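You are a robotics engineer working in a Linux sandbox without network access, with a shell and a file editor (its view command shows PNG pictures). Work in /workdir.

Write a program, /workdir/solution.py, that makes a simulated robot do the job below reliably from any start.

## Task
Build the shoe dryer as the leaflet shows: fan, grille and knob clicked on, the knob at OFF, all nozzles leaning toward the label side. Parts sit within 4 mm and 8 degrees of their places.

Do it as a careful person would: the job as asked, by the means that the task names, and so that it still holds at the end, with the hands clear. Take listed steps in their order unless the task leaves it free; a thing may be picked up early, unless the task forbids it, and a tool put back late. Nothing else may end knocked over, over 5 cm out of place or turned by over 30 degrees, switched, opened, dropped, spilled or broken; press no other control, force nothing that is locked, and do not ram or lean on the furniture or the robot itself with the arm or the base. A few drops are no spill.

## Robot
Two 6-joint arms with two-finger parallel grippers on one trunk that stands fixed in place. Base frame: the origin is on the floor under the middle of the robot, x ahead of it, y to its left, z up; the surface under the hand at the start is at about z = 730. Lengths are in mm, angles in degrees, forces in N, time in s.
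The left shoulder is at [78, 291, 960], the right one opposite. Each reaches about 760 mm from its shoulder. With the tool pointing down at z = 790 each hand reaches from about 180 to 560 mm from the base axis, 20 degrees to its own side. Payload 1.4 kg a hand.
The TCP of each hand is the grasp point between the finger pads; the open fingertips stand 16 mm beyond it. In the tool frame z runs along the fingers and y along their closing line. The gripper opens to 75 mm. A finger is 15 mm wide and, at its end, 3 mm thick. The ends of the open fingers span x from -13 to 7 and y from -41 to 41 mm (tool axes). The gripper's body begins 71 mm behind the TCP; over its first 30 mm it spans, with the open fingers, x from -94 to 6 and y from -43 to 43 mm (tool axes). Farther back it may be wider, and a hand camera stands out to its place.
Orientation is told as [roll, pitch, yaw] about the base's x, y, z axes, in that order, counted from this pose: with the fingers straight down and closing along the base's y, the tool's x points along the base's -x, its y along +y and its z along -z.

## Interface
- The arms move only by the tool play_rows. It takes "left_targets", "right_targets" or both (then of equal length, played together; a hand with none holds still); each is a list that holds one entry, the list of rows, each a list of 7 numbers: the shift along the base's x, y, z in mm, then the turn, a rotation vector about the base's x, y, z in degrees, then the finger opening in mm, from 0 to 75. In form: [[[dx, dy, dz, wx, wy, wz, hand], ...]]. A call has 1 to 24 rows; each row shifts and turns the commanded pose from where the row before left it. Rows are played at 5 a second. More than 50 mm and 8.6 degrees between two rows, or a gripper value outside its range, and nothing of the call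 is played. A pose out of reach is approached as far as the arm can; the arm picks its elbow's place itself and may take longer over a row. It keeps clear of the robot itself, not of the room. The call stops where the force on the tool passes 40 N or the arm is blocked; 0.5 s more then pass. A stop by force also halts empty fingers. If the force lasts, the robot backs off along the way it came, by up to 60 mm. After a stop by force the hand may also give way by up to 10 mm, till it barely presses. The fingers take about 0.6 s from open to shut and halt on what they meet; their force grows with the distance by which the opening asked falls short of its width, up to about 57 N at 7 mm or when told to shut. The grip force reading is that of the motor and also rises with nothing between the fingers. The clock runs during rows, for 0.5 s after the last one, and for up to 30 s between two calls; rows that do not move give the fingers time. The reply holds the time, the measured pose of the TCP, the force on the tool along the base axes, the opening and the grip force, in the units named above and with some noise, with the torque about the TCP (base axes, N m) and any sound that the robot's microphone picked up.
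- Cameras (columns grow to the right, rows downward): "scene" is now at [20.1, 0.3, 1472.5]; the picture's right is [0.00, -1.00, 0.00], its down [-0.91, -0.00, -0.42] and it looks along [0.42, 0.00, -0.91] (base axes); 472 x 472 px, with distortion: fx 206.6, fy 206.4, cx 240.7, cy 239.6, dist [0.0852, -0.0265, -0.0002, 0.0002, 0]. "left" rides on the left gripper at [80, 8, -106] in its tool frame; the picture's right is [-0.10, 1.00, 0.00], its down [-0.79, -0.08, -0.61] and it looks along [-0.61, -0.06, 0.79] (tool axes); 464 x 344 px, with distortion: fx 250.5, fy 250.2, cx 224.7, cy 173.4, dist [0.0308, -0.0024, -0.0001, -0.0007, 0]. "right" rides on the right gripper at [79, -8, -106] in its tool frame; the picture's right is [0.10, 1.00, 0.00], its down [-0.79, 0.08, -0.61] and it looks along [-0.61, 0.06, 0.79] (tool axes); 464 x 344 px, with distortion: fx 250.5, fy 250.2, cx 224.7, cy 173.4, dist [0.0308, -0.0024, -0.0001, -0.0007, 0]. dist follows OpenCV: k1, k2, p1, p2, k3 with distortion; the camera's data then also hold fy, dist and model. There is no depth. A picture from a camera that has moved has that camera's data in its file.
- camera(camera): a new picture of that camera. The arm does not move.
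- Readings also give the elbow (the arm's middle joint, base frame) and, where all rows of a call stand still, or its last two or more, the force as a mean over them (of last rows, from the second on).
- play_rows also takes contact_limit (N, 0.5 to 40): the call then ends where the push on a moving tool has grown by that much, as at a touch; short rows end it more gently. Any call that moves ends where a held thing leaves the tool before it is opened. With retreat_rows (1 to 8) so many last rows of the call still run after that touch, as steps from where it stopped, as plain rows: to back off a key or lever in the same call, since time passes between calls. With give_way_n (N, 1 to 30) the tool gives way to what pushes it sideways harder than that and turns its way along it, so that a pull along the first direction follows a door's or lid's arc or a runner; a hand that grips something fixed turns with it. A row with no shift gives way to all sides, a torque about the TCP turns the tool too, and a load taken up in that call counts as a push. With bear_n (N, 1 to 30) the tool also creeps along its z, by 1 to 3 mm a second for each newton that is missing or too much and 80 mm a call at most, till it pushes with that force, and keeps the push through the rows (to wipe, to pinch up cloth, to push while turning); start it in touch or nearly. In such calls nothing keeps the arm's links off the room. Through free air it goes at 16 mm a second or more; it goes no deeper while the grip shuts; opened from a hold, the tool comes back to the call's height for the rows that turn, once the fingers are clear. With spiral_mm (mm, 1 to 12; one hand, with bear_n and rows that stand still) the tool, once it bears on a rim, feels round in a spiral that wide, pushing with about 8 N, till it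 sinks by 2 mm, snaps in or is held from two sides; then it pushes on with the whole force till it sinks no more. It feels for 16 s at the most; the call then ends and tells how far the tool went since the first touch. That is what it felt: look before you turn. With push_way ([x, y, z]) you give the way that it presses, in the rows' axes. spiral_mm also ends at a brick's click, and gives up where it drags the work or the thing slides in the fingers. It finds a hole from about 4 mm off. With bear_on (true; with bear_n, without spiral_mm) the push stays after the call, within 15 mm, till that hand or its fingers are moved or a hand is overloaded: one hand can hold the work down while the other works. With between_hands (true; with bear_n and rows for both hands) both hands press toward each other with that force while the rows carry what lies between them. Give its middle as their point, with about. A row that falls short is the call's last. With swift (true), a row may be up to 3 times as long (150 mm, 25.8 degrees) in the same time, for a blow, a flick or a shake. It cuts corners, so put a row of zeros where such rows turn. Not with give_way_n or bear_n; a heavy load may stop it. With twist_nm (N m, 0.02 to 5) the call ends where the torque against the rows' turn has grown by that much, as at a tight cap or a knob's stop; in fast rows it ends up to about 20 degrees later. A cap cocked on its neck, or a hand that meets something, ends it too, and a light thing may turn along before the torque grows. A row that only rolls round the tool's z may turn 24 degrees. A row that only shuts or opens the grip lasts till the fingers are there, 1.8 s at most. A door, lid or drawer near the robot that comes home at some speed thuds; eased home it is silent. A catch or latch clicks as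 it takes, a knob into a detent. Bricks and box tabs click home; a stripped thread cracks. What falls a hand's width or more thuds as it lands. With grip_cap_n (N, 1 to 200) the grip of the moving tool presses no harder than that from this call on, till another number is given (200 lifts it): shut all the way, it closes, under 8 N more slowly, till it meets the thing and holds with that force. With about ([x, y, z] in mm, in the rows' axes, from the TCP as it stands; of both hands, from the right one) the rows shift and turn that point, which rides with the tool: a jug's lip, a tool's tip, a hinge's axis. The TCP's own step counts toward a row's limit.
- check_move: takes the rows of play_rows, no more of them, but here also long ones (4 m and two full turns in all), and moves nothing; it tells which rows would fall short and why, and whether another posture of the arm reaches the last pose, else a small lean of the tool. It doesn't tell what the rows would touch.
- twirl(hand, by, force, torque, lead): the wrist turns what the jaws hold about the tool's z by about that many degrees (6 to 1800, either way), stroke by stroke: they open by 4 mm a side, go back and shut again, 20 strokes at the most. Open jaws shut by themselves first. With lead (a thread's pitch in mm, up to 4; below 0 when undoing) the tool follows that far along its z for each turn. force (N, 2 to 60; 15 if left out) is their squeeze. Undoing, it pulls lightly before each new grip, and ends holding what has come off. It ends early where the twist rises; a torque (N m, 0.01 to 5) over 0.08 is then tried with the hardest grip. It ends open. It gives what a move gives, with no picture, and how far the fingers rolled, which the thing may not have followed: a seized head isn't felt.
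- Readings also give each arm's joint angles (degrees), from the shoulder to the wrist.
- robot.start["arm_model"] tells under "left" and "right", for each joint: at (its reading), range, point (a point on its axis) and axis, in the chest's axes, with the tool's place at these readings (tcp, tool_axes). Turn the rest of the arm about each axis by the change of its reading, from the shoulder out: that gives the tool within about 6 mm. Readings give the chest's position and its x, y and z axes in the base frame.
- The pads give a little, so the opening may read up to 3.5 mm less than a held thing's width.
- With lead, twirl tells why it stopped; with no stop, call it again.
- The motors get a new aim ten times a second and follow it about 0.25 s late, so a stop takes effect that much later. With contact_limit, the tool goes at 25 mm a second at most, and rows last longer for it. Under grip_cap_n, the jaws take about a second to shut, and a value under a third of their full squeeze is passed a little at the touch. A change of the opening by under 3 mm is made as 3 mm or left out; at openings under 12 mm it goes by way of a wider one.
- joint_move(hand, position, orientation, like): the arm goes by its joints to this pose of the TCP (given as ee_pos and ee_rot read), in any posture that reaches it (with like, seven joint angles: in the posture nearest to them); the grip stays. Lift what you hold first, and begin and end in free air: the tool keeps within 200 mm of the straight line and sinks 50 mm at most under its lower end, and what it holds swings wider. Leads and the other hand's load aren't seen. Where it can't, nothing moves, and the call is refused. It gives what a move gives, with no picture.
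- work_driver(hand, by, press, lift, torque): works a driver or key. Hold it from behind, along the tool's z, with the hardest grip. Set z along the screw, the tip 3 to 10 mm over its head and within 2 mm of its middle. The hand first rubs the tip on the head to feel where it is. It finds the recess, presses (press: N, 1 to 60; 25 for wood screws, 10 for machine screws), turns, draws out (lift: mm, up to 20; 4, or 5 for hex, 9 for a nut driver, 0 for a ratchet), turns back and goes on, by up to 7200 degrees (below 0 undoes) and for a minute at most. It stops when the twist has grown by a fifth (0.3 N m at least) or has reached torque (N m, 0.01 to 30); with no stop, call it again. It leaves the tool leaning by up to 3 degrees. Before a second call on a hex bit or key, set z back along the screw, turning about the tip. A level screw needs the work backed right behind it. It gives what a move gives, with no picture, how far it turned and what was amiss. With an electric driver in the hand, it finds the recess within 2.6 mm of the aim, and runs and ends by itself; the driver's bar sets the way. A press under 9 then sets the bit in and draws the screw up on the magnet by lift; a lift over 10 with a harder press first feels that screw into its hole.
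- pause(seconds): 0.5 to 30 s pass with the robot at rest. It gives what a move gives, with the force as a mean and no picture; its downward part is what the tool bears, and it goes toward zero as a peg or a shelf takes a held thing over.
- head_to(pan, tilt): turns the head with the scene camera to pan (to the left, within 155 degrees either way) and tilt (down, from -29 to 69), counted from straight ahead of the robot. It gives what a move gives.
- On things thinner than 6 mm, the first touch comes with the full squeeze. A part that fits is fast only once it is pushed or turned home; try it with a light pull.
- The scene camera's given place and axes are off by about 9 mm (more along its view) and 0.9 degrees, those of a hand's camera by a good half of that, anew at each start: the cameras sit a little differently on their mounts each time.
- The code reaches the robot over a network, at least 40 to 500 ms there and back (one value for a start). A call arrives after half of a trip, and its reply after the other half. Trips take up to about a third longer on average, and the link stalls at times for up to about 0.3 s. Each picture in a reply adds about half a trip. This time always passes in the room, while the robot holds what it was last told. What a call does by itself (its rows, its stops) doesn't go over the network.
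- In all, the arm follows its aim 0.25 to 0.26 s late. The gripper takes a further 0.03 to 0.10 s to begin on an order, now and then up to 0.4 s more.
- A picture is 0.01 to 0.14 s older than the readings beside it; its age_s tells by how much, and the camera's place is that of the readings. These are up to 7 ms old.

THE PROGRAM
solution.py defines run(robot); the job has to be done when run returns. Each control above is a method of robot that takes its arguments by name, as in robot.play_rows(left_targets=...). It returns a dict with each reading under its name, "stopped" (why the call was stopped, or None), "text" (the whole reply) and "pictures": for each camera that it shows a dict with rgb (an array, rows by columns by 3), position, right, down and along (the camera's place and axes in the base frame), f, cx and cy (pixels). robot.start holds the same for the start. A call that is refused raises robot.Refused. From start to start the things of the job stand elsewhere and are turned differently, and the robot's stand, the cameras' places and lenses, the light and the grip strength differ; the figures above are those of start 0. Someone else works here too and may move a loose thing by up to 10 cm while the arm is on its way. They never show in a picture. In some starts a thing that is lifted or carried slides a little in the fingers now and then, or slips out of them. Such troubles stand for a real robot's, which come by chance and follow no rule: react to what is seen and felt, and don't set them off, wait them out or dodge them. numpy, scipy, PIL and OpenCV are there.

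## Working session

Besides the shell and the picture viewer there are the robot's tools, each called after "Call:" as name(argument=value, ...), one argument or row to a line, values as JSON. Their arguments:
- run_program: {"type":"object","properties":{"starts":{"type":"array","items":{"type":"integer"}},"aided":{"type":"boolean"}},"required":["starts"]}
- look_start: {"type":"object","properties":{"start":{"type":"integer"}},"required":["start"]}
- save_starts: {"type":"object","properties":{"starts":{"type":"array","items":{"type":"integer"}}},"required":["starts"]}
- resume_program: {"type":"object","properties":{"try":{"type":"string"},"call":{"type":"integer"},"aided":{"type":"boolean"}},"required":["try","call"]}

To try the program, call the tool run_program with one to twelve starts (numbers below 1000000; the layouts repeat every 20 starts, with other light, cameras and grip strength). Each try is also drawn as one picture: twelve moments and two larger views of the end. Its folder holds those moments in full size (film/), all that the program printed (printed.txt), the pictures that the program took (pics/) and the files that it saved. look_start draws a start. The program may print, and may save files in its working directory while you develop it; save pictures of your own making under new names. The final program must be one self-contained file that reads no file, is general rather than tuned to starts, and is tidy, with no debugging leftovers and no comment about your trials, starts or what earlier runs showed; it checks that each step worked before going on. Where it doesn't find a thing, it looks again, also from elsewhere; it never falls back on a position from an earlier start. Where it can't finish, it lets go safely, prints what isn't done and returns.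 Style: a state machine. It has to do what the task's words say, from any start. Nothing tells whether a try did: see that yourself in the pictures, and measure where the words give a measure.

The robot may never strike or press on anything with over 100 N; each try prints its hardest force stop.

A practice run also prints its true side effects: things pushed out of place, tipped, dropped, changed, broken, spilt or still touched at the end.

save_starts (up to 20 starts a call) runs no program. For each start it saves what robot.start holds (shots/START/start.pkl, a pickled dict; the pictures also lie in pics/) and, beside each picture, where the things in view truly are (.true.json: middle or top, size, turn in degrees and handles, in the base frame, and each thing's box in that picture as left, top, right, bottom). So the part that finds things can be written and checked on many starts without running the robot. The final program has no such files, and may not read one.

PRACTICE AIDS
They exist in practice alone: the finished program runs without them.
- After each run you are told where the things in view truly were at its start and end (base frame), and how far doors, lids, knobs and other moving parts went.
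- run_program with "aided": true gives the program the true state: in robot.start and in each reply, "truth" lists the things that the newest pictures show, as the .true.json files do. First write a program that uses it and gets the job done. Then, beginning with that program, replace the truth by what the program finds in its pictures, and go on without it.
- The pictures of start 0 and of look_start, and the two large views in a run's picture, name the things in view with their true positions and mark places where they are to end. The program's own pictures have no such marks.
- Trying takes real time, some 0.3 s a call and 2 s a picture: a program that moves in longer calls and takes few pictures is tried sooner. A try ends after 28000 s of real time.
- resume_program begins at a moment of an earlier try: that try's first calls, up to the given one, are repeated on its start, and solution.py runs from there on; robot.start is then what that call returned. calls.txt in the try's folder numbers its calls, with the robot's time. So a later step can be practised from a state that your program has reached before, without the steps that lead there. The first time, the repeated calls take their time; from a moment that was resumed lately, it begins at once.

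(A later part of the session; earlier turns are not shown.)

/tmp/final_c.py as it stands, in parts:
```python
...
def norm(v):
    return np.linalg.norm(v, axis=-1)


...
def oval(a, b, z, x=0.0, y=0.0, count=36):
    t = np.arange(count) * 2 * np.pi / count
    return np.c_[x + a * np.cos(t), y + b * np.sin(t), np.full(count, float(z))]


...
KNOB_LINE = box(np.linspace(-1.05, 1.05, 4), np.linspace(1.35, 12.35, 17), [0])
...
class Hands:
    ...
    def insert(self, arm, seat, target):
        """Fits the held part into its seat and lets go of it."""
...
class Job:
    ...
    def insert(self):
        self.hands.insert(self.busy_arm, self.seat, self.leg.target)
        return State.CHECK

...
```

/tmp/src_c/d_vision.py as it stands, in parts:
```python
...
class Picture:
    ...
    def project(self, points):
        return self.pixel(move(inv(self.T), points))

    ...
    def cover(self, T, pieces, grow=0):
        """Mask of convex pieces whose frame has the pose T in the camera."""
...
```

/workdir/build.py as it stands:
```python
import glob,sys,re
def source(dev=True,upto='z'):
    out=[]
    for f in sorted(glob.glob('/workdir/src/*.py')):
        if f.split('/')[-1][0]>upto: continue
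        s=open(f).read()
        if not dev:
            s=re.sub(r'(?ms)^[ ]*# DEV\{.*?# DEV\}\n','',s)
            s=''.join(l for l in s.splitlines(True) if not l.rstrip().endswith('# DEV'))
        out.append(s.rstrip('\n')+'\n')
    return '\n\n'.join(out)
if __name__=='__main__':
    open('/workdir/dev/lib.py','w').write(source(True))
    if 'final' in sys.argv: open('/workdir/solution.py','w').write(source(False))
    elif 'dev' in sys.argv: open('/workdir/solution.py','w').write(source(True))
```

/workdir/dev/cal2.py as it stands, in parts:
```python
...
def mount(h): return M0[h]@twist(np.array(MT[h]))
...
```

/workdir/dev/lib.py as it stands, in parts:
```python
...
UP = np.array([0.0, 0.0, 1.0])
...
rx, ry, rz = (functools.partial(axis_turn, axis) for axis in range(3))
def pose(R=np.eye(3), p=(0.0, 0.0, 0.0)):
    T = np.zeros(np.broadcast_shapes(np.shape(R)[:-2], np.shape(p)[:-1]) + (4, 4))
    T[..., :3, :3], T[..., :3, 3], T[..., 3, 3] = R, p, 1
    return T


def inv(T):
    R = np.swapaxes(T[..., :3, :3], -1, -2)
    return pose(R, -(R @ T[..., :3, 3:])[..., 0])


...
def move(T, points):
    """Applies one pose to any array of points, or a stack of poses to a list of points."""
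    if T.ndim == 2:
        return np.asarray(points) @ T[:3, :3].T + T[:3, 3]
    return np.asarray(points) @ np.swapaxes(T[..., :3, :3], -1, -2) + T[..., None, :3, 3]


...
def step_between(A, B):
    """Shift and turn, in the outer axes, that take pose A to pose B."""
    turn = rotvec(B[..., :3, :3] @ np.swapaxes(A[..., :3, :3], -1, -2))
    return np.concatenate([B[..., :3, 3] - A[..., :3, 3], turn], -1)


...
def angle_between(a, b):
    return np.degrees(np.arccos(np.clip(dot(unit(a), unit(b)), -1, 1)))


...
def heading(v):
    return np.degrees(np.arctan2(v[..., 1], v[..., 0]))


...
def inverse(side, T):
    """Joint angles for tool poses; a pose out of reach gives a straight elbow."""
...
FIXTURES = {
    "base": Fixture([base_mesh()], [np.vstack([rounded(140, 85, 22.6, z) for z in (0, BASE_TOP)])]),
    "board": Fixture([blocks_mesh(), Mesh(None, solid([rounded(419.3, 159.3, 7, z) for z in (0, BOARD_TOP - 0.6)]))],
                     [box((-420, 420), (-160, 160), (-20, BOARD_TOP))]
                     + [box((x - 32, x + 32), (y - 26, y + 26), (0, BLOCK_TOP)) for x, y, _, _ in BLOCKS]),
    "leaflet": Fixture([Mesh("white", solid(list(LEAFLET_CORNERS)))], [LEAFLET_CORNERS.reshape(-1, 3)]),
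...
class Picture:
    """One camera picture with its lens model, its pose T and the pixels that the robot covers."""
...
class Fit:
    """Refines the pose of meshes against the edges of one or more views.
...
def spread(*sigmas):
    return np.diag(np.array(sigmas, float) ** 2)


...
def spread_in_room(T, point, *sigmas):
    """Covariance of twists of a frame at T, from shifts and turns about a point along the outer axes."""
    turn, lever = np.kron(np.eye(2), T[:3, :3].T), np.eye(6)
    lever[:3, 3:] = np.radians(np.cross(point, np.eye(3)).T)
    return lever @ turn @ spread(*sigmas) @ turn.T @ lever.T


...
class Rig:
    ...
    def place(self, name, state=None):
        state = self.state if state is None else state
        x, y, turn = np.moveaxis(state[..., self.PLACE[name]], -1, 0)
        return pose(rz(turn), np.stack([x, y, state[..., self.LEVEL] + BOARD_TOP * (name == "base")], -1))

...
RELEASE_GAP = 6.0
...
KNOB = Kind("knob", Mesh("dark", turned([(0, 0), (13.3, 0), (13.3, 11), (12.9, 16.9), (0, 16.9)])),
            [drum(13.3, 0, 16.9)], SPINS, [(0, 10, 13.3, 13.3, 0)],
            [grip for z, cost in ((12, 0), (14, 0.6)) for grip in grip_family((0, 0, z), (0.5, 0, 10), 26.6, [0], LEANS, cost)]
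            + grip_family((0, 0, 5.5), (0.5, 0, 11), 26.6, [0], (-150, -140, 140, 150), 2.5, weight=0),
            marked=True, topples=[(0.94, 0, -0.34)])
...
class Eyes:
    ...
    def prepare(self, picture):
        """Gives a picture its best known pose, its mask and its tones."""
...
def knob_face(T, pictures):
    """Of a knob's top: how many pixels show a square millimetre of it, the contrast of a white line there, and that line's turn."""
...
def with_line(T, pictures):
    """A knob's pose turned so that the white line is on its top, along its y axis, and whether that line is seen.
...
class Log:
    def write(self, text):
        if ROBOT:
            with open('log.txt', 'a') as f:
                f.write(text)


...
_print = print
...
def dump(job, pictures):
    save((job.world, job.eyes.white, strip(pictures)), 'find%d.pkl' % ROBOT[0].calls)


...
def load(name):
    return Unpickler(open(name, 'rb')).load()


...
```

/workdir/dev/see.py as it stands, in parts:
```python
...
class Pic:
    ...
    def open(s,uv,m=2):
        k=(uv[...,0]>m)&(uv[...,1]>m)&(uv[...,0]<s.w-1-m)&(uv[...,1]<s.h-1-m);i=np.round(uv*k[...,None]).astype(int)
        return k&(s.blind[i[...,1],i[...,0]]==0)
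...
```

```bash
cd /workdir && sed -n 1,70p src/i_eyes.py; sed -n 1,95p src/d_vision.py; grep -n "^class Fit" -A62 src/d_vision.py | cut -d- -f2- | cut -c1-160
```

```text
# ---------------------------------------------------------------- looking


class Eyes:
    """Takes pictures, masks the robot in them, and keeps the calibration up to date from them."""

    def __init__(self, robot, world, arms, rng):
        self.robot, self.world, self.rig, self.arms, self.rng = robot, world, world.rig, arms, rng
        self.white = {}

    def shoot(self, camera):
        picture = Picture(camera, self.robot.camera(camera=camera)["pictures"][camera])
        picture.postures = {side: arm.joints for side, arm in self.arms.items() if side != camera}
        if camera in SIDE:
            picture.opening = self.arms[camera].width
            picture.joints = inverse(camera, picture.told @ inv(self.rig.told_mount[camera]))
        self.prepare(picture)
        return picture

    def prepare(self, picture):
        """Gives a picture its best known pose, its mask and its tones."""
        picture.T = self.rig.camera(picture)
        blind = picture.cover_box(TRUNK.verts + 3 * np.sign(TRUNK.verts - TRUNK.verts.mean(0)), self.rig.level)
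        for side, q in picture.postures.items():
            hand = move(self.rig.tool(side, q), [(-30, y, z) for y in (-35, 35) for z in (-15, -70)] + [(-44, 0, -150), (70, 0, -112)])
            blind |= picture.cover_beads(*self.rig.links(side, q)) | picture.cover_beads(hand, np.full(len(hand), 60))
        if picture.camera in SIDE:
            blind |= picture.cover(inv(self.rig.mount[picture.camera]), gripper_pieces(picture.opening), grow=3)
        picture.blind = blind
        if picture.camera in self.white:
            picture.shade(self.white[picture.camera])

    def balance(self, picture):
        """Takes a camera's white from the top of the base."""
        top = box(np.arange(-110, 111, 10), np.arange(-60, 61, 10), [BASE_TOP])
        self.white[picture.camera] = picture.white_at(move(self.rig.place("base"), top))
        picture.shade(self.white[picture.camera])

    def screens(self, picture, skip=()):
        """The meshes that can hide things in a picture, posed in its camera."""
        back = inv(picture.T)
        found = [(FIXTURES[name].meshes[0], back @ self.rig.place(name)) for name in ("base", "board") if name not in skip]
        return found + [(part.kind.meshes[0], back @ part.T) for part in self.world.parts
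                        if part.T is not None and part not in skip]

    def learn(self, picture, names=("base", "board"), more=(), least=0.45):
        """Updates the calibration from the fixtures in a picture; tells for each whether it fitted."""
        self.rig.drift(picture)
        results = {}
        for name in names:
            results[name] = self.rig.observe(picture, name, [*self.screens(picture, [name]), *more], self.rng, least)
            picture.T = self.rig.camera(picture)
            self.world.carry_fitted()
            if results[name] is not None: picture.notes = getattr(picture, 'notes', []) + [(results[name], *self.rig.note)]  # DEV
        return results

    def fit_loose(self, kind, T, pictures, resting=True):
        """Fits a part near T, as a rule at rest on the ground, to the nearest pictures that show it; returns how well, and its pose."""
        views = []
        for picture in sorted(pictures, key=lambda picture: norm(picture.T[:3, 3] - T[:3, 3])):
            screens = self.screens(picture)
            if len(views) < 5 and coverage(picture, kind, T, screens)[0] > 0.45:
                views.append((picture, inv(picture.T), screens, 0.8))
        if not views:
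            return 0.0, T
        fit = Fit(views, kind.meshes, T, spread_in_room(T, kind.centre, 6, 6, 4, 10, 10, 12), rough=True)
        rest, askew = kind.nearest_rest(fit.T)
        rest = self.world.grounded(kind, rest)
        if askew < 12 and abs(rest[2, 3] - fit.T[2, 3]) < 6:
            flat = Fit(views, kind.meshes, rest, spread_in_room(rest, kind.centre, 3, 3, 0.8, 0.5, 0.5, 6), (3, 2, 2), rough=True)
# ---------------------------------------------------------------- pictures and shape fitting

VENT_SLOT = cv2.getStructuringElement(cv2.MORPH_ELLIPSE, (9, 9))


def ramp(value, low, high):
    return np.clip((value - low) / (high - low), 0, 1)


def behind_box(corners, eye, points):
    """Which points a box, square to the axes, hides from an eye."""
    rays = np.where(abs(points - eye) < 1e-6, 1e-6, points - eye)
    first, second = (corners.min(0) - eye) / rays, (corners.max(0) - eye) / rays
    return np.maximum(np.minimum(first, second).max(-1), 0) < np.minimum(np.maximum(first, second).min(-1), 1)


class Picture:
    """One camera picture with its lens model, its pose T and the pixels that the robot covers."""

    def __init__(self, camera, data, opening=None):
        self.camera, self.opening = camera, opening
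        self.raw = np.asarray(data["rgb"])[..., :3]
        self.image = cv2.GaussianBlur(self.raw.astype(np.float32), (0, 0), 0.7)
        self.height, self.width = self.raw.shape[:2]
        self.focal = np.array([data["f"], data.get("fy", data["f"])], float)
        self.middle = np.array([data["cx"], data["cy"]], float)
        self.lens = np.array(data.get("dist", np.zeros(5)), float)
        u, _, v = np.linalg.svd(np.c_[data["right"], data["down"], data["along"]])
        self.told = self.T = pose(u @ v, data["position"])
        self.blind = np.zeros((self.height, self.width), np.uint8)
        self.tones, self.bright, self.joints = {}, None, None

    def pixel(self, points):
        """Projects points given in the camera's frame."""
        flat = points[..., :2] / np.maximum(points[..., 2:], 1.0)
        x, y = flat[..., 0], flat[..., 1]
        k1, k2, p1, p2 = self.lens[:4]
        r = np.minimum(x * x + y * y, 2.6)
        gain = 1 + k1 * r + k2 * r * r
        bent = np.stack([x * gain + 2 * p1 * x * y + p2 * (r + 2 * x * x),
                         y * gain + p1 * (r + 2 * y * y) + 2 * p2 * x * y], -1)
        return bent * self.focal + self.middle

    def project(self, points):
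        return self.pixel(move(inv(self.T), points))

    def on_level(self, uv, z):
        """Where the rays through pixels meet the level plane at height z."""
        uv = np.asarray(uv, float)
        ray = np.concatenate([(uv - self.middle) / self.focal, np.ones(uv.shape[:-1] + (1,))], -1) * 100
        for _ in range(6):
            ray[..., :2] += (uv - self.pixel(ray)) / self.focal * 90
        ray = ray @ self.T[:3, :3].T
        return self.T[:3, 3] + ray * ((z - self.T[2, 3]) / np.minimum(ray[..., 2:], -1.0))

    @staticmethod
    def sample(image, uv):
        return cv2.remap(image, uv.astype(np.float32), None, cv2.INTER_LINEAR, borderMode=cv2.BORDER_REPLICATE)

    def sees(self, uv, border=2):
        inside = ((uv > border) & (uv < [self.width - 1 - border, self.height - 1 - border])).all(-1)
        index = np.round(uv * inside[..., None]).astype(int)
        return inside & (self.blind[index[..., 1], index[..., 0]] == 0)

    def cover(self, T, pieces, grow=0):
        """Mask of convex pieces whose frame has the pose T in the camera."""
        mask = np.zeros_like(self.blind)
        for piece in pieces:
            points = move(T, piece)
            points = points[points[:, 2] > 5]
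            if len(points) > 2:
                uv = np.clip(self.pixel(points), -4000, 4000)
                cv2.fillConvexPoly(mask, cv2.convexHull(np.round(uv * 8).astype(np.int32)), 1, shift=3)
        return cv2.dilate(mask, np.ones((2 * grow + 1,) * 2, np.uint8)) if grow else mask

    def cover_box(self, corners, z):
        """Mask of the pixels in which a box, square to the room's axes, hides the level plane at height z."""
        uv = np.moveaxis(np.mgrid[1.5:self.height:4, 1.5:self.width:4][::-1], 0, -1)
        hidden = behind_box(corners, self.T[:3, 3], self.on_level(uv, z)).astype(np.uint8)
        return cv2.dilate(cv2.resize(hidden, (self.width, self.height), interpolation=cv2.INTER_NEAREST), np.ones((7, 7), np.uint8))

    def cover_beads(self, centres, radii):
        """Mask of spheres in the room."""
        mask, centres = np.zeros_like(self.blind), move(inv(self.T), centres)
        for centre, radius in zip(centres, radii):
            if centre[2] > radius / 2 and norm(centre[:2]) < 1.7 * centre[2] + 2 * radius:
                rim = unit(oval(1, 1, 0, count=12) @ turn_onto(UP, centre).T) * radius + centre
                mask |= self.cover(np.eye(4), [rim])
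        return mask

    def white_at(self, points):
        """The colour of the brighter pixels among those that show these points."""
        uv = self.project(points)
        colours = self.sample(self.image, uv[None])[0][self.sees(uv)]
        return np.median(colours[colours[:, 1] >= np.percentile(colours[:, 1], 60)], 0)
199:class Fit:
    """Refines the pose of meshes against the edges of one or more views.

    A view is (picture, pose of the outer frame in its camera, other meshes posed in that camera,
    slack), where slack is how far that camera's place may be off. Blur may also swell or shrink
    each silhouette a little. The doubt is a covariance of twists of the meshes' own frame about
    the prior pose.
    """

    SWELL = 0.4

    def __init__(self, views, meshes, start, doubt, reaches=(6, 4, 3, 2, 2), prior=None, **options):
        self.T, prior = start, start if prior is None else prior
        stiffness = np.linalg.inv(doubt)
        slips = np.zeros((len(views), 4))
        for reach in reaches:
            matches = [Match(picture, meshes, shifted(frame @ self.T, slip[:3]), reach, others, **options)
                       for (picture, frame, others, _), slip in zip(views, slips)]
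            for sharpen in (3, 5, 8):
                self._improve(views, matches, slips, max(0.4, reach / sharpen), prior, stiffness)
        self.matches = [(match, shifted(view[1] @ self.T, slip[:3]), slip[3]) for view, match, slip in zip(views, matches, slips)]
        self.hits = np.concatenate([match.hits(T, swell) for match, T, swell in self.matches])
        self.count, self.quality = len(self.hits), self.hits.sum() / max(len(self.hits), 1)
        self.doubt = np.linalg.inv(self.information + stiffness)

    def merit(self, mesh):
        """How many edge points of a mesh speak for the pose more than against it, and how many there are."""
        merits, shares = np.hstack([match.merits(T, swell, mesh) for match, T, swell in self.matches])
        return merits @ shares, shares.sum()

    def _improve(self, views, matches, slips, sigma, prior, stiffness):
        self.information, gradient, couplings = np.zeros((6, 6)), np.zeros(6), []
        for (_, frame, _, slack), match, slip in zip(views, matches, slips):
            T, tight = shifted(frame @ self.T, slip[:3]), np.array([slack, slack, slack, self.SWELL]) ** -2
            miss, slopes = match.miss(T, slip[3]), match.slopes(T)
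            weight = match.weight / (1 + (miss / sigma) ** 2) ** 1.5 / (2 * sigma) ** 2
            slopes = np.c_[slopes, slopes[:, :3] @ T[:3, :3].T, match.rim]
            H, g = slopes.T @ (slopes * weight[:, None]), slopes.T @ (weight * miss)
            give = np.linalg.inv(H[6:, 6:] + np.diag(tight))
            own = give @ (g[6:] + slip * tight)
            self.information += H[:6, :6] - H[:6, 6:] @ give @ H[6:, :6]
            gradient += g[:6] - H[:6, 6:] @ own
            couplings.append((own, give @ H[6:, :6]))
        step = -np.linalg.solve(self.information + stiffness, gradient + stiffness @ untwist(inv(prior) @ self.T))
        self.T = self.T @ twist(step)
        for slip, (own, coupling) in zip(slips, couplings):
            slip -= own + coupling @ step


def spread(*sigmas):
    return np.diag(np.array(sigmas, float) ** 2)


def spread_about(point, *sigmas):
    """Covariance of twists whose turns go about a point."""
    lever = np.eye(6)
    lever[:3, 3:] = np.radians(np.cross(point, np.eye(3)).T)
    return lever @ spread(*sigmas) @ lever.T


def spread_in_room(T, point, *sigmas):
    """Covariance of twists of a frame at T, from shifts and turns about a point along the outer axes."""
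    turn, lever = np.kron(np.eye(2), T[:3, :3].T), np.eye(6)
```

```bash
cd /workdir && python3 build.py >/dev/null; cat > dev/t102.py <<'E'
"""Knob yaw against the base in the pictures of an insertion (dev runs)."""
import sys,glob,json,os,re
from lib import *
import lib
from PIL import Image
lib.print=lambda *a,**k:None
def picture_of(job,run,n,side,opening):
    f=f'/workdir/runs/{run}/pics/{n:03d}_{side}'
    d=json.load(open(f+'.json')); d['rgb']=np.asarray(Image.open(f+'.png'))
    p=Picture(side,d); p.postures={}; p.opening=opening
    p.joints=inverse(side,p.told@inv(job.rig.told_mount[side])); job.eyes.prepare(p); return p
def knob_state(run):
    out=None
    for f in sorted(glob.glob(f'/workdir/runs/{run}/state*.pkl'),key=lambda f:int(re.findall(r'state(\d+)',f)[0])):
        job=load(f); n=int(re.findall(r'state(\d+)',f)[0])
        if job.state.name=='INSERT' and job.part.kind is KNOB: out=[job,n,None]
        elif out and out[2] is None: out[2]=n
    return out
if __name__=='__main__':
  for run in sys.argv[1:]:
    job,n0,n1=knob_state(run)
    arm=job.busy_arm; side=arm.side; hold=arm.held
    ns=sorted(int(os.path.basename(f).split('_')[0]) for f in glob.glob(f'/workdir/runs/{run}/pics/*_{side}.png'))
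    back=inv(job.rig.mount[side]); C=back@hold.T
    lib._print('==',run,side,'steep',round(float(angle_between(inv(C)[:3,3]-KNOB.height*UP,UP))),'line vs view',round(float(heading(inv(C)[:3,3])-90)))
    for n in [n for n in ns if n0<n<=n1]:
        p=picture_of(job,run,n,side,hold.width)
        base=job.rig.place('base'); b=inv(p.T)
        seat=job.seat
        fb=Fit([(p,b,[(KNOB.meshes[0],C)],0.01)],FIXTURES['base'].meshes,base,spread_in_room(base,seat.T[:3,3],3,3,3,1,1,1))
        home=fb.T@seat.T
        fk=Fit([(p,b,(),0.01)],KNOB.meshes,p.T@C,spread(.7,.7,.7,1.5,1.5,1))
        if fk.quality<0.5:
            p=picture_of(job,run,n,side,hold.width+RELEASE_GAP)
            fk=Fit([(p,b,(),0.01)],KNOB.meshes,home,spread(1,1,1,1.5,1.5,1)); tag='seated'
        else: tag='held'
        T,seen=with_line(fk.T,[p]); det,con,turn=knob_face(fk.T,[p])
        up=pose(home[:3,:3]@rz(step_between(np.eye(4),inv(home)@T)[5]),move(T,KNOB.height*UP))@pose(p=-KNOB.height*UP)
        U=with_line(up,[p])[0]
        lib._print(n,tag,'q',round(fb.quality,2),round(fk.quality,2),'prior yaw',step_between(np.eye(4),inv(home)@p.T@C)[5].round(1),'rel',step_between(np.eye(4),inv(home)@T).round(1),'upright yaw',step_between(np.eye(4),inv(home)@U)[5].round(1),'contrast',round(float(con),2))
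E
cd dev && python3 t102.py 057_start88 056_start86 057_start92 055_start72 057_start89 2>&1 | cut -c1-170
```

```text
== 057_start88 right steep 68 line vs view -207
532 seated q 0.74 0.0 prior yaw -8.0 rel [0. 0. 0. 0. 0. 0.] upright yaw 0.0 contrast 0.0
539 seated q 0.57 0.0 prior yaw -43.4 rel [0. 0. 0. 0. 0. 0.] upright yaw 0.0 contrast 0.0
550 held q 0.59 0.74 prior yaw -43.3 rel [-151.8  205.8  -59.8    0.5    0.9  -42.7] upright yaw -42.8 contrast 0.95
557 held q 0.67 0.9 prior yaw -43.3 rel [-151.4  205.8  -34.9   -0.9    1.1  -43.4] upright yaw -41.3 contrast 0.83
560 held q 0.56 1.0 prior yaw 0.3 rel [-4.8  1.6 29.5 -0.5  0.8  2.9] upright yaw 4.0 contrast 0.73
566 held q 0.54 0.94 prior yaw -3.6 rel [-0.9 -1.5 14.3 -0.1 -0.3 -3. ] upright yaw -2.7 contrast 0.76
== 056_start86 left steep 59 line vs view -239
566 seated q 0.67 0.0 prior yaw 61.6 rel [0. 0. 0. 0. 0. 0.] upright yaw 0.0 contrast 0.0
== 057_start92 right steep 47 line vs view -99
489 seated q 0.54 0.0 prior yaw 15.0 rel [0. 0. 0. 0. 0. 0.] upright yaw 0.0 contrast 0.0
509 seated q 0.53 0.0 prior yaw 15.8 rel [0. 0. 0. 0. 0. 0.] upright yaw 0.0 contrast 0.0
516 seated q 0.9 0.02 prior yaw -85.8 rel [-0. -0. -0.  0. -0. -0.] upright yaw -0.0 contrast 0.0
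523 held q 0.87 0.63 prior yaw -84.9 rel [ -40.6 -113.9  -60.5    2.9    2.7  -84.6] upright yaw -84.3 contrast 2.27
== 055_start72 left steep 86 line vs view -197
425 seated q 0.98 0.0 prior yaw -71.9 rel [0. 0. 0. 0. 0. 0.] upright yaw 0.0 contrast 0.0
433 seated q 1.0 0.0 prior yaw -73.3 rel [0. 0. 0. 0. 0. 0.] upright yaw 0.0 contrast 0.0
440 held q 0.99 0.96 prior yaw -73.4 rel [-208.3 -114.5  -23.2  -36.7   88.2  -74.2] upright yaw -0.0 contrast 0.0
443 held q 0.55 0.89 prior yaw 0.1 rel [ 0.4 -1.6 35.4  0.1  1.8  0.1] upright yaw 0.1 contrast 0.0
450 held q 0.46 0.92 prior yaw -0.6 rel [-1.2  0.7 16.5  0.3  1.  -0.6] upright yaw -0.6 contrast 0.0
452 held q 0.44 0.94 prior yaw -0.4 rel [-0.9  0.7 14.7  0.3  1.4 -0.4] upright yaw -0.4 contrast 0.0
458 held q 0.43 0.93 prior yaw -0.4 rel [-1.   0.8 14.3  0.2  1.4 -0.4] upright yaw -0.4 contrast 0.0
460 held q 0.44 0.95 prior yaw -0.2 rel [-0.7 -0.  13.5  0.4  1.3 -0.2] upright yaw -0.2 contrast 0.0
== 057_start89 right steep 67 line vs view -183
341 seated q 1.0 0.0 prior yaw 124.7 rel [0. 0. 0. 0. 0. 0.] upright yaw 0.0 contrast 0.0
349 held q 1.0 0.84 prior yaw 124.6 rel [ 114.2 -170.6  -60.9    0.2   -0.4  125.2] upright yaw 125.2 contrast 1.18
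```

```bash
cd /workdir/dev && python3 - <<'E'
s=open('t102.py').read()
s=s.replace("""    for n in [n for n in ns if n0<n<=n1]:
        p=picture_of(job,run,n,side,hold.width)
""","""    after=None
    for n in [n for n in ns if n0<n<=n1+120]:
        p=picture_of(job,run,n,side,hold.width)
        if after is None and norm((p.T@C)[:3,3]-(job.rig.place('base')@job.seat.T)[:3,3])>50: continue
        if after==1: break
        after=0
""").replace("tag='seated'","tag='seated'; after=1")
open('t102.py','w').write(s)
E
python3 t102.py $(cd ../runs; ls -d 055* 056* 057* | grep -v start73) 2>&1 | cut -c1-150 | awk '/^==/{if(a)print a; if(b)print b; if(c) print c; a=b=c=""; print; next}{a=b;b=c;c=$0}END{print a; print b; print c}'
```

```text
== 055_start71 right steep 37 line vs view -112
391 held q 0.87 1.0 prior yaw -0.2 rel [ 0.9  0.6 34.4  0.3 -0.1 -0.8] upright yaw -0.6 contrast 1.45
397 held q 0.87 0.99 prior yaw 0.8 rel [ 1.2 -0.2 12.8  0.  -0.4  0.2] upright yaw 0.1 contrast 1.36
424 seated q 0.84 0.9 prior yaw 1.0 rel [ 0.3 -0.  -0.4  0.2  0.3  0.6] upright yaw 0.8 contrast 1.72
== 055_start72 left steep 86 line vs view -197
504 held q 0.46 0.94 prior yaw -0.6 rel [ 1.3  1.2 16.2  0.5  0.9 -0.6] upright yaw -0.6 contrast 0.0
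510 held q 0.42 0.97 prior yaw -0.6 rel [-0.   1.2 15.6  0.7  0.9 -0.6] upright yaw -0.6 contrast 0.0
538 seated q 0.46 1.0 prior yaw -0.8 rel [-0.5  0.3  0.5 -1.1  0.2 -0. ] upright yaw -0.0 contrast 0.0
== 055_start75 right steep 35 line vs view -191
447 held q 0.73 1.0 prior yaw 0.7 rel [ 1.5  1.4 12.4  0.3 -0.1 -0.1] upright yaw -0.2 contrast 2.26
449 held q 0.76 1.0 prior yaw 0.9 rel [ 0.3  0.3 12.5  0.4 -0.1  0.1] upright yaw 0.1 contrast 2.25
474 seated q 0.7 0.93 prior yaw 1.1 rel [-0.1 -0.   0.   0.6 -0.2  0.1] upright yaw 0.1 contrast 2.63
== 055_start78 right steep 36 line vs view -131
400 held q 0.82 0.97 prior yaw 1.4 rel [-1.4  0.5 12.5 -0.2 -0.3  0.2] upright yaw 0.0 contrast 1.65
405 held q 0.84 0.93 prior yaw 1.6 rel [-0.6  0.  16.  -0.4 -0.4  0.6] upright yaw 0.2 contrast 1.64
434 seated q 0.81 0.95 prior yaw 1.6 rel [ 0.  -0.1 -0.2  0.3  0.4  0. ] upright yaw 0.2 contrast 1.96
== 055_start82 left steep 36 line vs view -258
451 held q 0.72 0.82 prior yaw -0.3 rel [-3.5 -0.2 34.7  0.   0.1  0.1] upright yaw 0.0 contrast 0.98
458 held q 0.72 0.92 prior yaw -0.1 rel [-1.6  0.4 15.4  0.2 -0.2  0.1] upright yaw 0.0 contrast 1.0
494 seated q 0.73 0.89 prior yaw 0.4 rel [-0.2  0.1 -0.1  0.  -0.2 -0.5] upright yaw -0.5 contrast 2.48
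== 056_start79 right steep 36 line vs view -144
395 held q 0.83 0.94 prior yaw 0.3 rel [-1.1  0.3 14.2  0.1  0.1  0.3] upright yaw 0.3 contrast 1.72
400 held q 0.84 0.94 prior yaw 0.3 rel [ 0.  -0.2 14.  -0.3  0.   0.4] upright yaw 0.4 contrast 1.73
428 seated q 0.8 0.96 prior yaw -0.1 rel [-0.1 -0.1 -0.   0.2  0.3 -0.1] upright yaw -0.0 contrast 2.06
== 056_start81 right steep 33 line vs view -219
447 held q 0.65 0.97 prior yaw 0.2 rel [-0.3  0.8 33.7  0.4 -0.1 -0.1] upright yaw -0.3 contrast 1.83
455 held q 0.62 1.0 prior yaw 0.1 rel [-0.2  0.1 14.3 -0.  -0.5 -0.2] upright yaw -0.1 contrast 1.82
482 seated q 0.66 0.95 prior yaw 0.1 rel [-0.  -0.  -0.1  0.2 -0.4  0. ] upright yaw -0.1 contrast 2.52
== 056_start83 right steep 54 line vs view -148
548 held q 0.74 0.77 prior yaw -1.7 rel [ 1.  -0.4 14.6  2.9  1.1 -0.7] upright yaw 0.9 contrast 1.08
551 held q 0.73 0.74 prior yaw -1.7 rel [ 0.7 -1.3 14.1  2.8  1.1 -1. ] upright yaw 0.7 contrast 1.08
579 seated q 0.77 0.98 prior yaw -2.0 rel [-0.2  0.2 -0.3 -0.  -0.4 -1. ] upright yaw -1.0 contrast 1.75
== 056_start84 right steep 35 line vs view -160
418 held q 0.83 1.0 prior yaw -0.5 rel [-0.7 -0.1 35.   0.3  0.1 -0.5] upright yaw -0.4 contrast 2.06
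427 held q 0.8 0.95 prior yaw 0.0 rel [-0.6  0.1 12.4 -0.   0.  -0. ] upright yaw -0.0 contrast 2.04
446 seated q 0.81 0.96 prior yaw 0.1 rel [-0.1 -0.  -0.   0.4  0.1  0.4] upright yaw 0.4 contrast 2.39
== 056_start85 right steep 54 line vs view -131
415 held q 0.87 0.76 prior yaw -1.0 rel [ 0.  -1.7 12.7 -0.   0.3  0.2] upright yaw 0.1 contrast 0.89
417 held q 0.86 0.81 prior yaw -1.0 rel [-0.4 -0.5 14.   0.   0.3  0.1] upright yaw 0.2 contrast 0.9
445 seated q 0.88 0.96 prior yaw -0.8 rel [-0.   0.1 -0.3  0.1 -0.2  0. ] upright yaw 0.1 contrast 1.8
== 056_start86 left steep 59 line vs view -239
588 held q 0.71 0.97 prior yaw -0.0 rel [ 0.8 -0.9 35.9 -0.1  0.4 -2.3] upright yaw -2.2 contrast 0.94
596 held q 0.73 0.9 prior yaw 2.1 rel [ 0.5  0.7 14.3 -0.1  0.1  0.3] upright yaw 0.5 contrast 0.89
622 seated q 0.75 0.97 prior yaw 2.3 rel [ 0.1  0.1 -0.2 -0.3  0.5  2.9] upright yaw 3.2 contrast 1.79
== 056_start87 right steep 36 line vs view -85
406 held q 0.79 0.98 prior yaw -0.2 rel [ 3.   0.3 34.8 -0.2 -0.4  0.4] upright yaw 0.2 contrast 1.24
414 held q 0.81 0.93 prior yaw -0.4 rel [ 1.3  1.5 12.8 -0.3 -0.6  0.3] upright yaw 0.1 contrast 1.3
447 seated q 0.77 0.84 prior yaw -0.2 rel [ 0.3 -0.  -0.3  0.1  0.5 -0.4] upright yaw -0.3 contrast 1.48
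== 056_start93 right steep 34 line vs view -254
400 held q 0.75 0.9 prior yaw 1.5 rel [-2.   0.  13.5 -0.2  0.  -0.2] upright yaw -0.1 contrast 1.99
406 held q 0.75 0.9 prior yaw 1.6 rel [-1.   0.2 13.6 -0.2 -0.1 -0.4] upright yaw -0.3 contrast 1.97
433 seated q 0.72 0.95 prior yaw 1.6 rel [-0.1  0.1 -0.2 -0.2 -0.   0.7] upright yaw 0.8 contrast 2.36
== 057_start64 right steep 35 line vs view -161
373 held q 0.79 1.0 prior yaw -0.3 rel [ 1.8  1.7 34.4  0.4  0.3 -0.5] upright yaw -0.4 contrast 1.91
380 held q 0.78 0.97 prior yaw -0.1 rel [-0.3 -0.4 14.5 -0.1  0.1 -0.2] upright yaw -0.3 contrast 1.91
406 seated q 0.76 0.93 prior yaw 0.3 rel [-0.  -0.  -0.   0.4  0.1 -0. ] upright yaw 0.0 contrast 2.34
== 057_start88 right steep 68 line vs view -207
582 held q 0.53 0.91 prior yaw -3.9 rel [-0.4 -0.5 14.1  0.  -0.4 -5.6] upright yaw -5.8 contrast 0.77
588 held q 0.53 0.97 prior yaw -3.9 rel [-0.4  0.8 14.5 -0.1 -0.5 -5.3] upright yaw -1.2 contrast 0.71
615 seated q 0.59 0.97 prior yaw -3.9 rel [ 0.1  0.2 -0.  -0.3  0.3 -3.2] upright yaw -3.3 contrast 2.07
== 057_start89 right steep 67 line vs view -183
366 held q 0.5 0.83 prior yaw -3.9 rel [ 0.9  0.5 13.2 -0.9  0.2 -1.9] upright yaw -1.7 contrast 0.8
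368 held q 0.51 0.93 prior yaw -4.0 rel [ 0.4  1.1 14.7 -0.6  0.1 -1.8] upright yaw -1.6 contrast 0.83
396 seated q 0.52 0.99 prior yaw -4.1 rel [-0.1  0.1 -0.1 -1.1  0.2 -0.5] upright yaw -0.3 contrast 1.38
== 057_start90 right steep 36 line vs view -69
356 held q 0.83 1.0 prior yaw -0.3 rel [-1.5 -1.3 33.6  0.1 -0.2 -0.4] upright yaw -0.3 contrast 1.21
361 held q 0.89 0.95 prior yaw 0.2 rel [-1.7 -1.1 15.   0.1 -0.2  0.3] upright yaw 0.3 contrast 1.26
395 seated q 0.84 0.83 prior yaw 0.3 rel [ 0.2  0.  -0.3  0.2  0.3  0.1] upright yaw 0.2 contrast 1.26
== 057_start91 right steep 34 line vs view -115
432 held q 0.85 0.93 prior yaw 0.3 rel [-0.4 -0.4 14.7 -0.4  0.1  0.4] upright yaw 0.2 contrast 1.44
436 held q 0.89 0.91 prior yaw 0.3 rel [ 0.2 -0.5 15.3 -0.4  0.1  0.6] upright yaw 0.4 contrast 1.4
464 seated q 0.83 0.91 prior yaw 0.3 rel [ 0.2  0.  -0.3  0.1  0.2 -0.4] upright yaw -0.3 contrast 1.51
== 057_start92 right steep 47 line vs view -99
533 held q 0.86 0.59 prior yaw 0.2 rel [-1.2 -3.6 35.2  0.2 -0.5 -1. ] upright yaw -0.9 contrast 1.08
535 held q 0.79 0.67 prior yaw -0.9 rel [ 1.1 -1.6 27.   0.8  4.1  0.9] upright yaw 2.6 contrast 1.07
541 seated q 0.79 0.1 prior yaw -4.3 rel [  -0.    -0.5   16.8 -179.8    0.     0. ] upright yaw -156.3 contrast 0.12
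== 057_start94 right steep 42 line vs view -144
399 held q 0.86 0.99 prior yaw 0.4 rel [ 0.5  0.5 14.6 -0.4 -0.2  0.2] upright yaw 0.0 contrast 1.64
402 held q 0.87 0.99 prior yaw 0.4 rel [ 0.8 -0.5 13.9 -0.5 -0.4  0.2] upright yaw -0.0 contrast 1.73
428 seated q 0.79 0.98 prior yaw 0.6 rel [-0.1  0.  -0.1  0.3  0.2  0.8] upright yaw 0.9 contrast 2.05
== 057_start95 left steep 35 line vs view 70
483 held q 0.72 0.89 prior yaw -0.3 rel [ 1.5 -0.6 33.9 -0.4 -0.   0.8] upright yaw 1.0 contrast 1.73
493 held q 0.75 0.86 prior yaw -1.2 rel [ 1.4  0.5 12.6 -0.3 -0.   0. ] upright yaw 0.3 contrast 1.68
527 seated q 0.72 0.88 prior yaw -1.3 rel [ 0.   0.1 -0.2  0.3 -0.3 -0.3] upright yaw -0.5 contrast 1.96
```

```bash
cd /workdir/dev && cat > t103.py <<'E'
"""Collects knob pictures (before the pick, in the hand, seated) with fitted poses into /tmp/knobs.pkl."""
from t102 import *
import pickle
def yaw(A,B): return step_between(np.eye(4),inv(A)@B)[5]
out={}
for run in sorted(os.listdir('../runs')):
    if run[:3] not in ('049','050','055','056','057') : continue
    try:
        job,n0,n1=knob_state(run)
    except Exception as e:
        lib._print(run,'skip',repr(e)[:60]); continue
    arm=job.busy_arm; side=arm.side; hold=arm.held; seat=job.seat
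    ns=sorted(int(os.path.basename(f).split('_')[0]) for f in glob.glob(f'/workdir/runs/{run}/pics/*_{side}.png'))
    if not ns: continue
    C=inv(job.rig.mount[side])@hold.T
    rows=[]; first=None
    for i,n in enumerate(ns):
        if not n0<n<=n1+120: continue
        p=picture_of(job,run,n,side,hold.width); b=inv(p.T); base=job.rig.place('base')
        if first is None:
            if norm((p.T@C)[:3,3]-(base@seat.T)[:3,3])>50: continue
            first=i
        fb=Fit([(p,b,[(KNOB.meshes[0],C)],0.01)],FIXTURES['base'].meshes,base,spread_in_room(base,seat.T[:3,3],3,3,3,1,1,1))
        home=fb.T@seat.T
        if norm((p.T@C)[:3,3]-home[:3,3])>15 and abs(angle_between((p.T@C)[:3,3]-home[:3,3],-p.T[:3,:3]@inv(job.rig.mount[side])[:3,2]))<45:
            q=picture_of(job,run,n,side,hold.width+RELEASE_GAP)
            fs=Fit([(q,b,(),0.01)],KNOB.meshes,home,spread(1,1,1,1.5,1.5,1))
            fk=Fit([(p,b,(),0.01)],KNOB.meshes,p.T@C,spread(.7,.7,.7,1.5,1.5,1))
            if fs.quality>0.7 and fs.quality>fk.quality:
                rows.append(dict(tag='seated',n=n,p=q,T=fs.T,ref=home)); break
        fk=Fit([(p,b,(),0.01)],KNOB.meshes,p.T@C,spread(.7,.7,.7,1.5,1.5,1))
        if fk.quality<0.5:
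            q=picture_of(job,run,n,side,hold.width+RELEASE_GAP)
            fs=Fit([(q,b,(),0.01)],KNOB.meshes,home,spread(1,1,1,1.5,1.5,1))
            if fs.quality>0.7: rows.append(dict(tag='seated',n=n,p=q,T=fs.T,ref=home)); break
            continue
        rows.append(dict(tag='held',n=n,p=p,T=fk.T,ref=p.T@C,prior=yaw(home,p.T@C)))
    if first is None: continue
    grip=picture_of(job,run,ns[first-2],side,hold.width+1+hold.gap); ref=grip.T@C
    for tag,n in (('grip',ns[first-2]),('back',ns[first-3])):
        p=picture_of(job,run,n,side,hold.width+1+hold.gap)
        f=Fit([(p,inv(p.T),(),0.01)],KNOB.meshes,ref,spread(3,3,3,2,2,1))
        if f.quality>0.55: rows.insert(0,dict(tag=tag,n=n,p=p,T=f.T,ref=ref))
    for r in rows: r['p'].tones=None; r['p'].image=None
    out[run]=rows
    lib._print(run,[r['tag'][0] for r in rows])
pickle.dump(out,open('/tmp/knobs.pkl','wb'))
E
python3 t103.py 2>&1 | cut -c1-140
```

```text
049_start40 ['b', 'g', 'h', 'h', 'h', 'h', 's']
049_start41 ['b', 'g', 'h', 'h', 'h', 'h', 's']
049_start42 ['b', 'g', 'h', 'h', 'h', 'h', 'h', 's']
049_start43 ['b', 'g', 'h', 'h', 's']
049_start48 ['b', 'g', 'h', 'h', 's']
049_start76 skip TypeError('cannot unpack non-iterable NoneType object')
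050_start46 ['b', 'g', 'h', 'h', 'h', 'h', 'h', 'h', 'h', 'h', 'h', 'h', 'h', 'h', 'h', 'h', 'h', 'h', 'h', 'h', 'h', 'h']
050_start50 ['b', 'g', 'h', 'h', 'h', 'h', 'h', 's']
050_start57 ['b', 'g', 'h', 'h', 'h', 's']
050_start60 ['b', 'g', 'h', 'h', 'h', 's']
050_start62 ['b', 'g', 'h', 'h', 'h', 'h', 'h', 'h', 'h', 'h', 's']
050_start96 ['b', 'g', 'h', 'h', 'h', 's']
055_start71 ['b', 'g', 'h', 'h', 's']
055_start72 ['b', 'g', 'h', 'h', 'h', 'h', 'h', 'h', 'h', 'h', 'h', 's']
055_start73 ['b', 'g', 'h', 'h', 'h', 's']
055_start75 ['b', 'h', 'h', 'h', 's']
055_start78 ['b', 'g', 'h', 'h', 'h', 's']
055_start82 ['b', 'h', 'h', 's']
056_start79 ['b', 'g', 'h', 'h', 'h', 'h', 's']
056_start81 ['b', 'h', 'h', 's']
056_start83 ['b', 'g', 'h', 'h', 'h', 'h', 'h', 'h', 's']
056_start84 ['b', 'g', 'h', 'h', 's']
056_start85 ['b', 'g', 'h', 'h', 'h', 'h', 'h', 's']
056_start86 ['b', 'g', 'h', 'h', 's']
056_start87 ['b', 'g', 'h', 'h', 's']
056_start93 ['b', 'g', 'h', 'h', 'h', 'h', 's']
057_start64 ['b', 'g', 'h', 'h', 's']
057_start88 ['b', 'g', 'h', 'h', 'h', 'h', 'h', 'h', 's']
057_start89 ['b', 'g', 'h', 'h', 'h', 's']
057_start90 ['b', 'g', 'h', 'h', 's']
057_start91 ['b', 'g', 'h', 'h', 'h', 'h', 'h', 's']
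057_start92 ['b', 'g', 'h', 'h', 's']
057_start94 ['b', 'g', 'h', 'h', 'h', 'h', 'h', 's']
057_start95 ['b', 'g', 'h', 'h', 's']
```

```bash
cd /workdir/dev && grep -n "def shade" -A14 ../src/d_vision.py | cut -d- -f2- ; cat > t104.py <<'E'
from t102 import *
import pickle
def yaw(A,B): return step_between(np.eye(4),inv(A)@B)[5]
D=pickle.load(open('/tmp/knobs.pkl','rb'))
def steep(r): return float(angle_between(move(inv(r['T']),r['p'].T[:3,3])-KNOB.height*UP,UP))
def variant(tight=1.0,margin=0,slope=False,prior=10):
    def line_turn(picture,T):
        top=picture.cover(inv(picture.T)@T,[oval(*([11]*2 if not margin else [12.9]*2),KNOB.height)])
        if margin: top=(cv2.distanceTransform(top,cv2.DIST_L2,5)>margin).astype(np.uint8)
        v,u=np.nonzero(top>picture.blind)
        pixels,light=np.c_[u,v],picture.bright[v,u]
        if len(light)<80: return 0.
        back=np.c_[np.ones(len(light)),pixels-pixels.mean(0)] if slope else np.ones(len(light))
        def misfit(guess):
            x,y,turn,blur=guess
            spots=picture.project(move(T@pose(rz(turn),(x,y,KNOB.height)),KNOB_LINE))
            model=np.c_[np.exp(-0.5*(norm(pixels[:,None]-spots)/blur)**2).sum(1),back]
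            return np.r_[(model@np.linalg.lstsq(model,light,rcond=None)[0]-light)/0.05,x/tight,y/tight,turn/prior]
        return least_squares(misfit,[0,0,0,1.2],loss='soft_l1',x_scale=[1,1,5,0.5]).x[2]
    return line_turn
def evaluate(name,fn,verbose=False):
    lib.line_turn=fn; errs={}
    for run,rows in D.items():
        if rows[-1]['tag']!='seated': continue
        T,seen=with_line(rows[-1]['T'],[rows[-1]['p']])
        if not seen: continue
        true=yaw(rows[-1]['ref'],T)-rows[-2]['prior']
        line=[]
        for r in rows[:-1]:
            T,seen=with_line(r['T'],[r['p']])
            e=yaw(r['ref'],T)-true if seen else np.nan
            line.append(f"{r['tag'][0]}{steep(r):.0f}:{e:+.1f}")
            if seen: errs.setdefault((r['tag'],steep(r)>50),[]).append(e)
        if verbose and steep(rows[-2])>44: lib._print(run,'seated',round(yaw(rows[-1]['ref'],with_line(rows[-1]['T'],[rows[-1]['p']])[0]),1),*line)
    lib._print(name,{k:(len(v),round(float(np.sqrt(np.mean(np.square(v)))),2)) for k,v in sorted(errs.items())})
if __name__=='__main__':
    evaluate('now',variant(),True)
    evaluate('tight',variant(0.3))
    evaluate('margin2',variant(1,2))
    evaluate('margin3',variant(1,3))
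    evaluate('slope',variant(1,0,True))
    evaluate('m3 slope',variant(1,3,True))
    evaluate('m3 slope tight',variant(0.3,3,True),True)
    evaluate('m3 slope tight.15',variant(0.15,3,True))
E
python3 t104.py 2>&1 | cut -c1-250
```

```text
97:    def shade(self, white):
        """Works out how much each pixel is like each colour of the job."""
        light = np.log((self.image + 4) / (white + 4)).astype(np.float32)
        red, blue = light[..., 0] - light[..., 1], light[..., 2] - light[..., 1]
        bright, warm = np.exp(light[..., 1]), red - blue
        tint = warm * ramp(bright, 0.02, 0.33)
        neutral, orange = ramp(tint, 0.25, 0.08) * ramp(tint, -0.55, -0.3), ramp(red, 0.36, 0.56)
        self.bright = bright
        if self.camera in SIDE:
            orange = cv2.morphologyEx(orange, cv2.MORPH_CLOSE, VENT_SLOT)
        self.tones = {"white": neutral * ramp(bright, 0.45, 0.75), "dark": neutral * ramp(bright, 0.95, 0.65),
                      "orange": orange, "blue": ramp(warm, -0.3, -0.7),
                      "wood": ramp(-blue - red, -0.02, 0.1) * ramp(warm, 0.2, 0.35) * (1 - orange)}

    def find_edges(self, uv, normals, rim, reach, colour):
049_start40 seated -0.5 b38:+1.5 g45:+2.0 h45:+0.8 h45:+0.7 h45:+0.6 h45:+0.4
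049_start41 seated 0.2 b35:+2.5 g45:+2.5 h46:+0.5 h46:+1.2 h46:+0.7 h46:+0.6
049_start43 seated -2.6 b49:+0.3 g60:+1.0 h61:+2.5 h61:+2.8
049_start48 seated -1.5 b59:+0.8 g67:+2.1 h67:+1.5 h67:+1.3
050_start57 seated -0.6 b44:-1.7 g58:+0.2 h60:+3.5 h60:-0.0 h59:-0.5
050_start60 seated -0.6 b36:+0.1 g45:-0.2 h45:+0.6 h45:+0.5 h45:+0.6
056_start83 seated -1.0 b45:-1.2 g54:-1.6 h54:-1.1 h54:+0.2 h54:+0.2 h54:-0.2 h54:+0.2 h54:-0.1
056_start85 seated 0.0 b46:-2.0 g54:-0.8 h55:+0.9 h54:+0.9 h54:+0.4 h54:+0.1 h54:+0.1
056_start86 seated 2.9 b51:-1.4 g59:-1.4 h60:-3.0 h60:-2.5
057_start88 seated -3.2 b56:+0.2 g67:-0.4 h68:+2.0 h68:+0.0 h68:-3.3 h68:+0.7 h68:-2.3 h68:-2.1
057_start89 seated -0.5 b60:-2.8 g67:-3.3 h66:-0.5 h66:-1.4 h66:-1.2
057_start92 seated -3.0 b39:+2.5 g46:+2.7 h47:+0.8 h47:+3.9
now {('back', False): (27, 1.13), ('back', True): (4, 1.64), ('grip', False): (20, 1.14), ('grip', True): (8, 1.63), ('held', False): (77, 1.13), ('held', True): (29, 1.65)}
tight {('back', False): (27, 1.1), ('back', True): (4, 1.63), ('grip', False): (20, 1.13), ('grip', True): (8, 1.47), ('held', False): (77, 1.19), ('held', True): (29, 2.48)}
margin2 {('back', False): (27, 1.13), ('back', True): (4, 1.69), ('grip', False): (20, 1.08), ('grip', True): (8, 1.39), ('held', False): (77, 1.1), ('held', True): (29, 1.64)}
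margin3 {('back', False): (27, 1.12), ('back', True): (4, 1.75), ('grip', False): (20, 1.13), ('grip', True): (8, 1.35), ('held', False): (77, 1.12), ('held', True): (29, 1.67)}
slope {('back', False): (27, 1.14), ('back', True): (4, 1.72), ('grip', False): (20, 1.16), ('grip', True): (8, 1.55), ('held', False): (77, 1.2), ('held', True): (29, 2.97)}
m3 slope {('back', False): (27, 1.13), ('back', True): (4, 1.75), ('grip', False): (20, 1.15), ('grip', True): (8, 1.4), ('held', False): (77, 1.2), ('held', True): (29, 1.98)}
049_start40 seated -0.6 b38:+1.4 g45:+2.1 h45:+0.8 h45:+0.7 h45:+0.6 h45:+0.4
049_start41 seated 0.3 b35:+2.3 g45:+2.4 h46:+0.7 h46:+1.3 h46:+0.7 h46:+0.7
049_start43 seated -2.4 b49:+0.2 g60:+1.0 h61:+2.7 h61:+2.4
049_start48 seated -2.8 b59:+1.0 g67:-2.1 h67:-0.2 h67:+0.5
050_start57 seated -0.6 b44:-1.7 g58:+0.2 h60:+3.1 h60:+1.1 h59:+0.6
050_start60 seated -0.6 b36:+0.0 g45:-0.2 h45:+0.6 h45:+0.5 h45:+0.5
056_start83 seated -1.0 b45:-1.0 g54:-1.3 h54:-1.2 h54:+0.1 h54:+0.2 h54:-0.1 h54:-0.0 h54:-0.1
056_start85 seated -0.2 b46:-1.8 g54:-0.5 h55:+0.9 h54:+1.5 h54:+1.0 h54:+0.7 h54:+0.6
056_start86 seated 2.8 b51:-1.6 g59:-1.5 h60:-3.0 h60:-2.8
057_start88 seated -4.0 b56:+0.4 g67:-1.4 h68:-2.6 h68:-3.5 h68:-4.3 h68:-2.7 h68:-4.5 h68:-5.1
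057_start89 seated -0.4 b60:-2.8 g67:-3.1 h66:-1.1 h66:-1.6 h66:-1.1
057_start92 seated -3.0 b39:+2.6 g46:+2.7 h47:+1.3 h47:+4.4
m3 slope tight {('back', False): (27, 1.1), ('back', True): (4, 1.72), ('grip', False): (20, 1.14), ('grip', True): (8, 1.64), ('held', False): (77, 1.26), ('held', True): (29, 2.23)}
m3 slope tight.15 {('back', False): (27, 1.07), ('back', True): (4, 1.72), ('grip', False): (20, 1.11), ('grip', True): (8, 1.88), ('held', False): (77, 1.38), ('held', True): (29, 2.33)}
```

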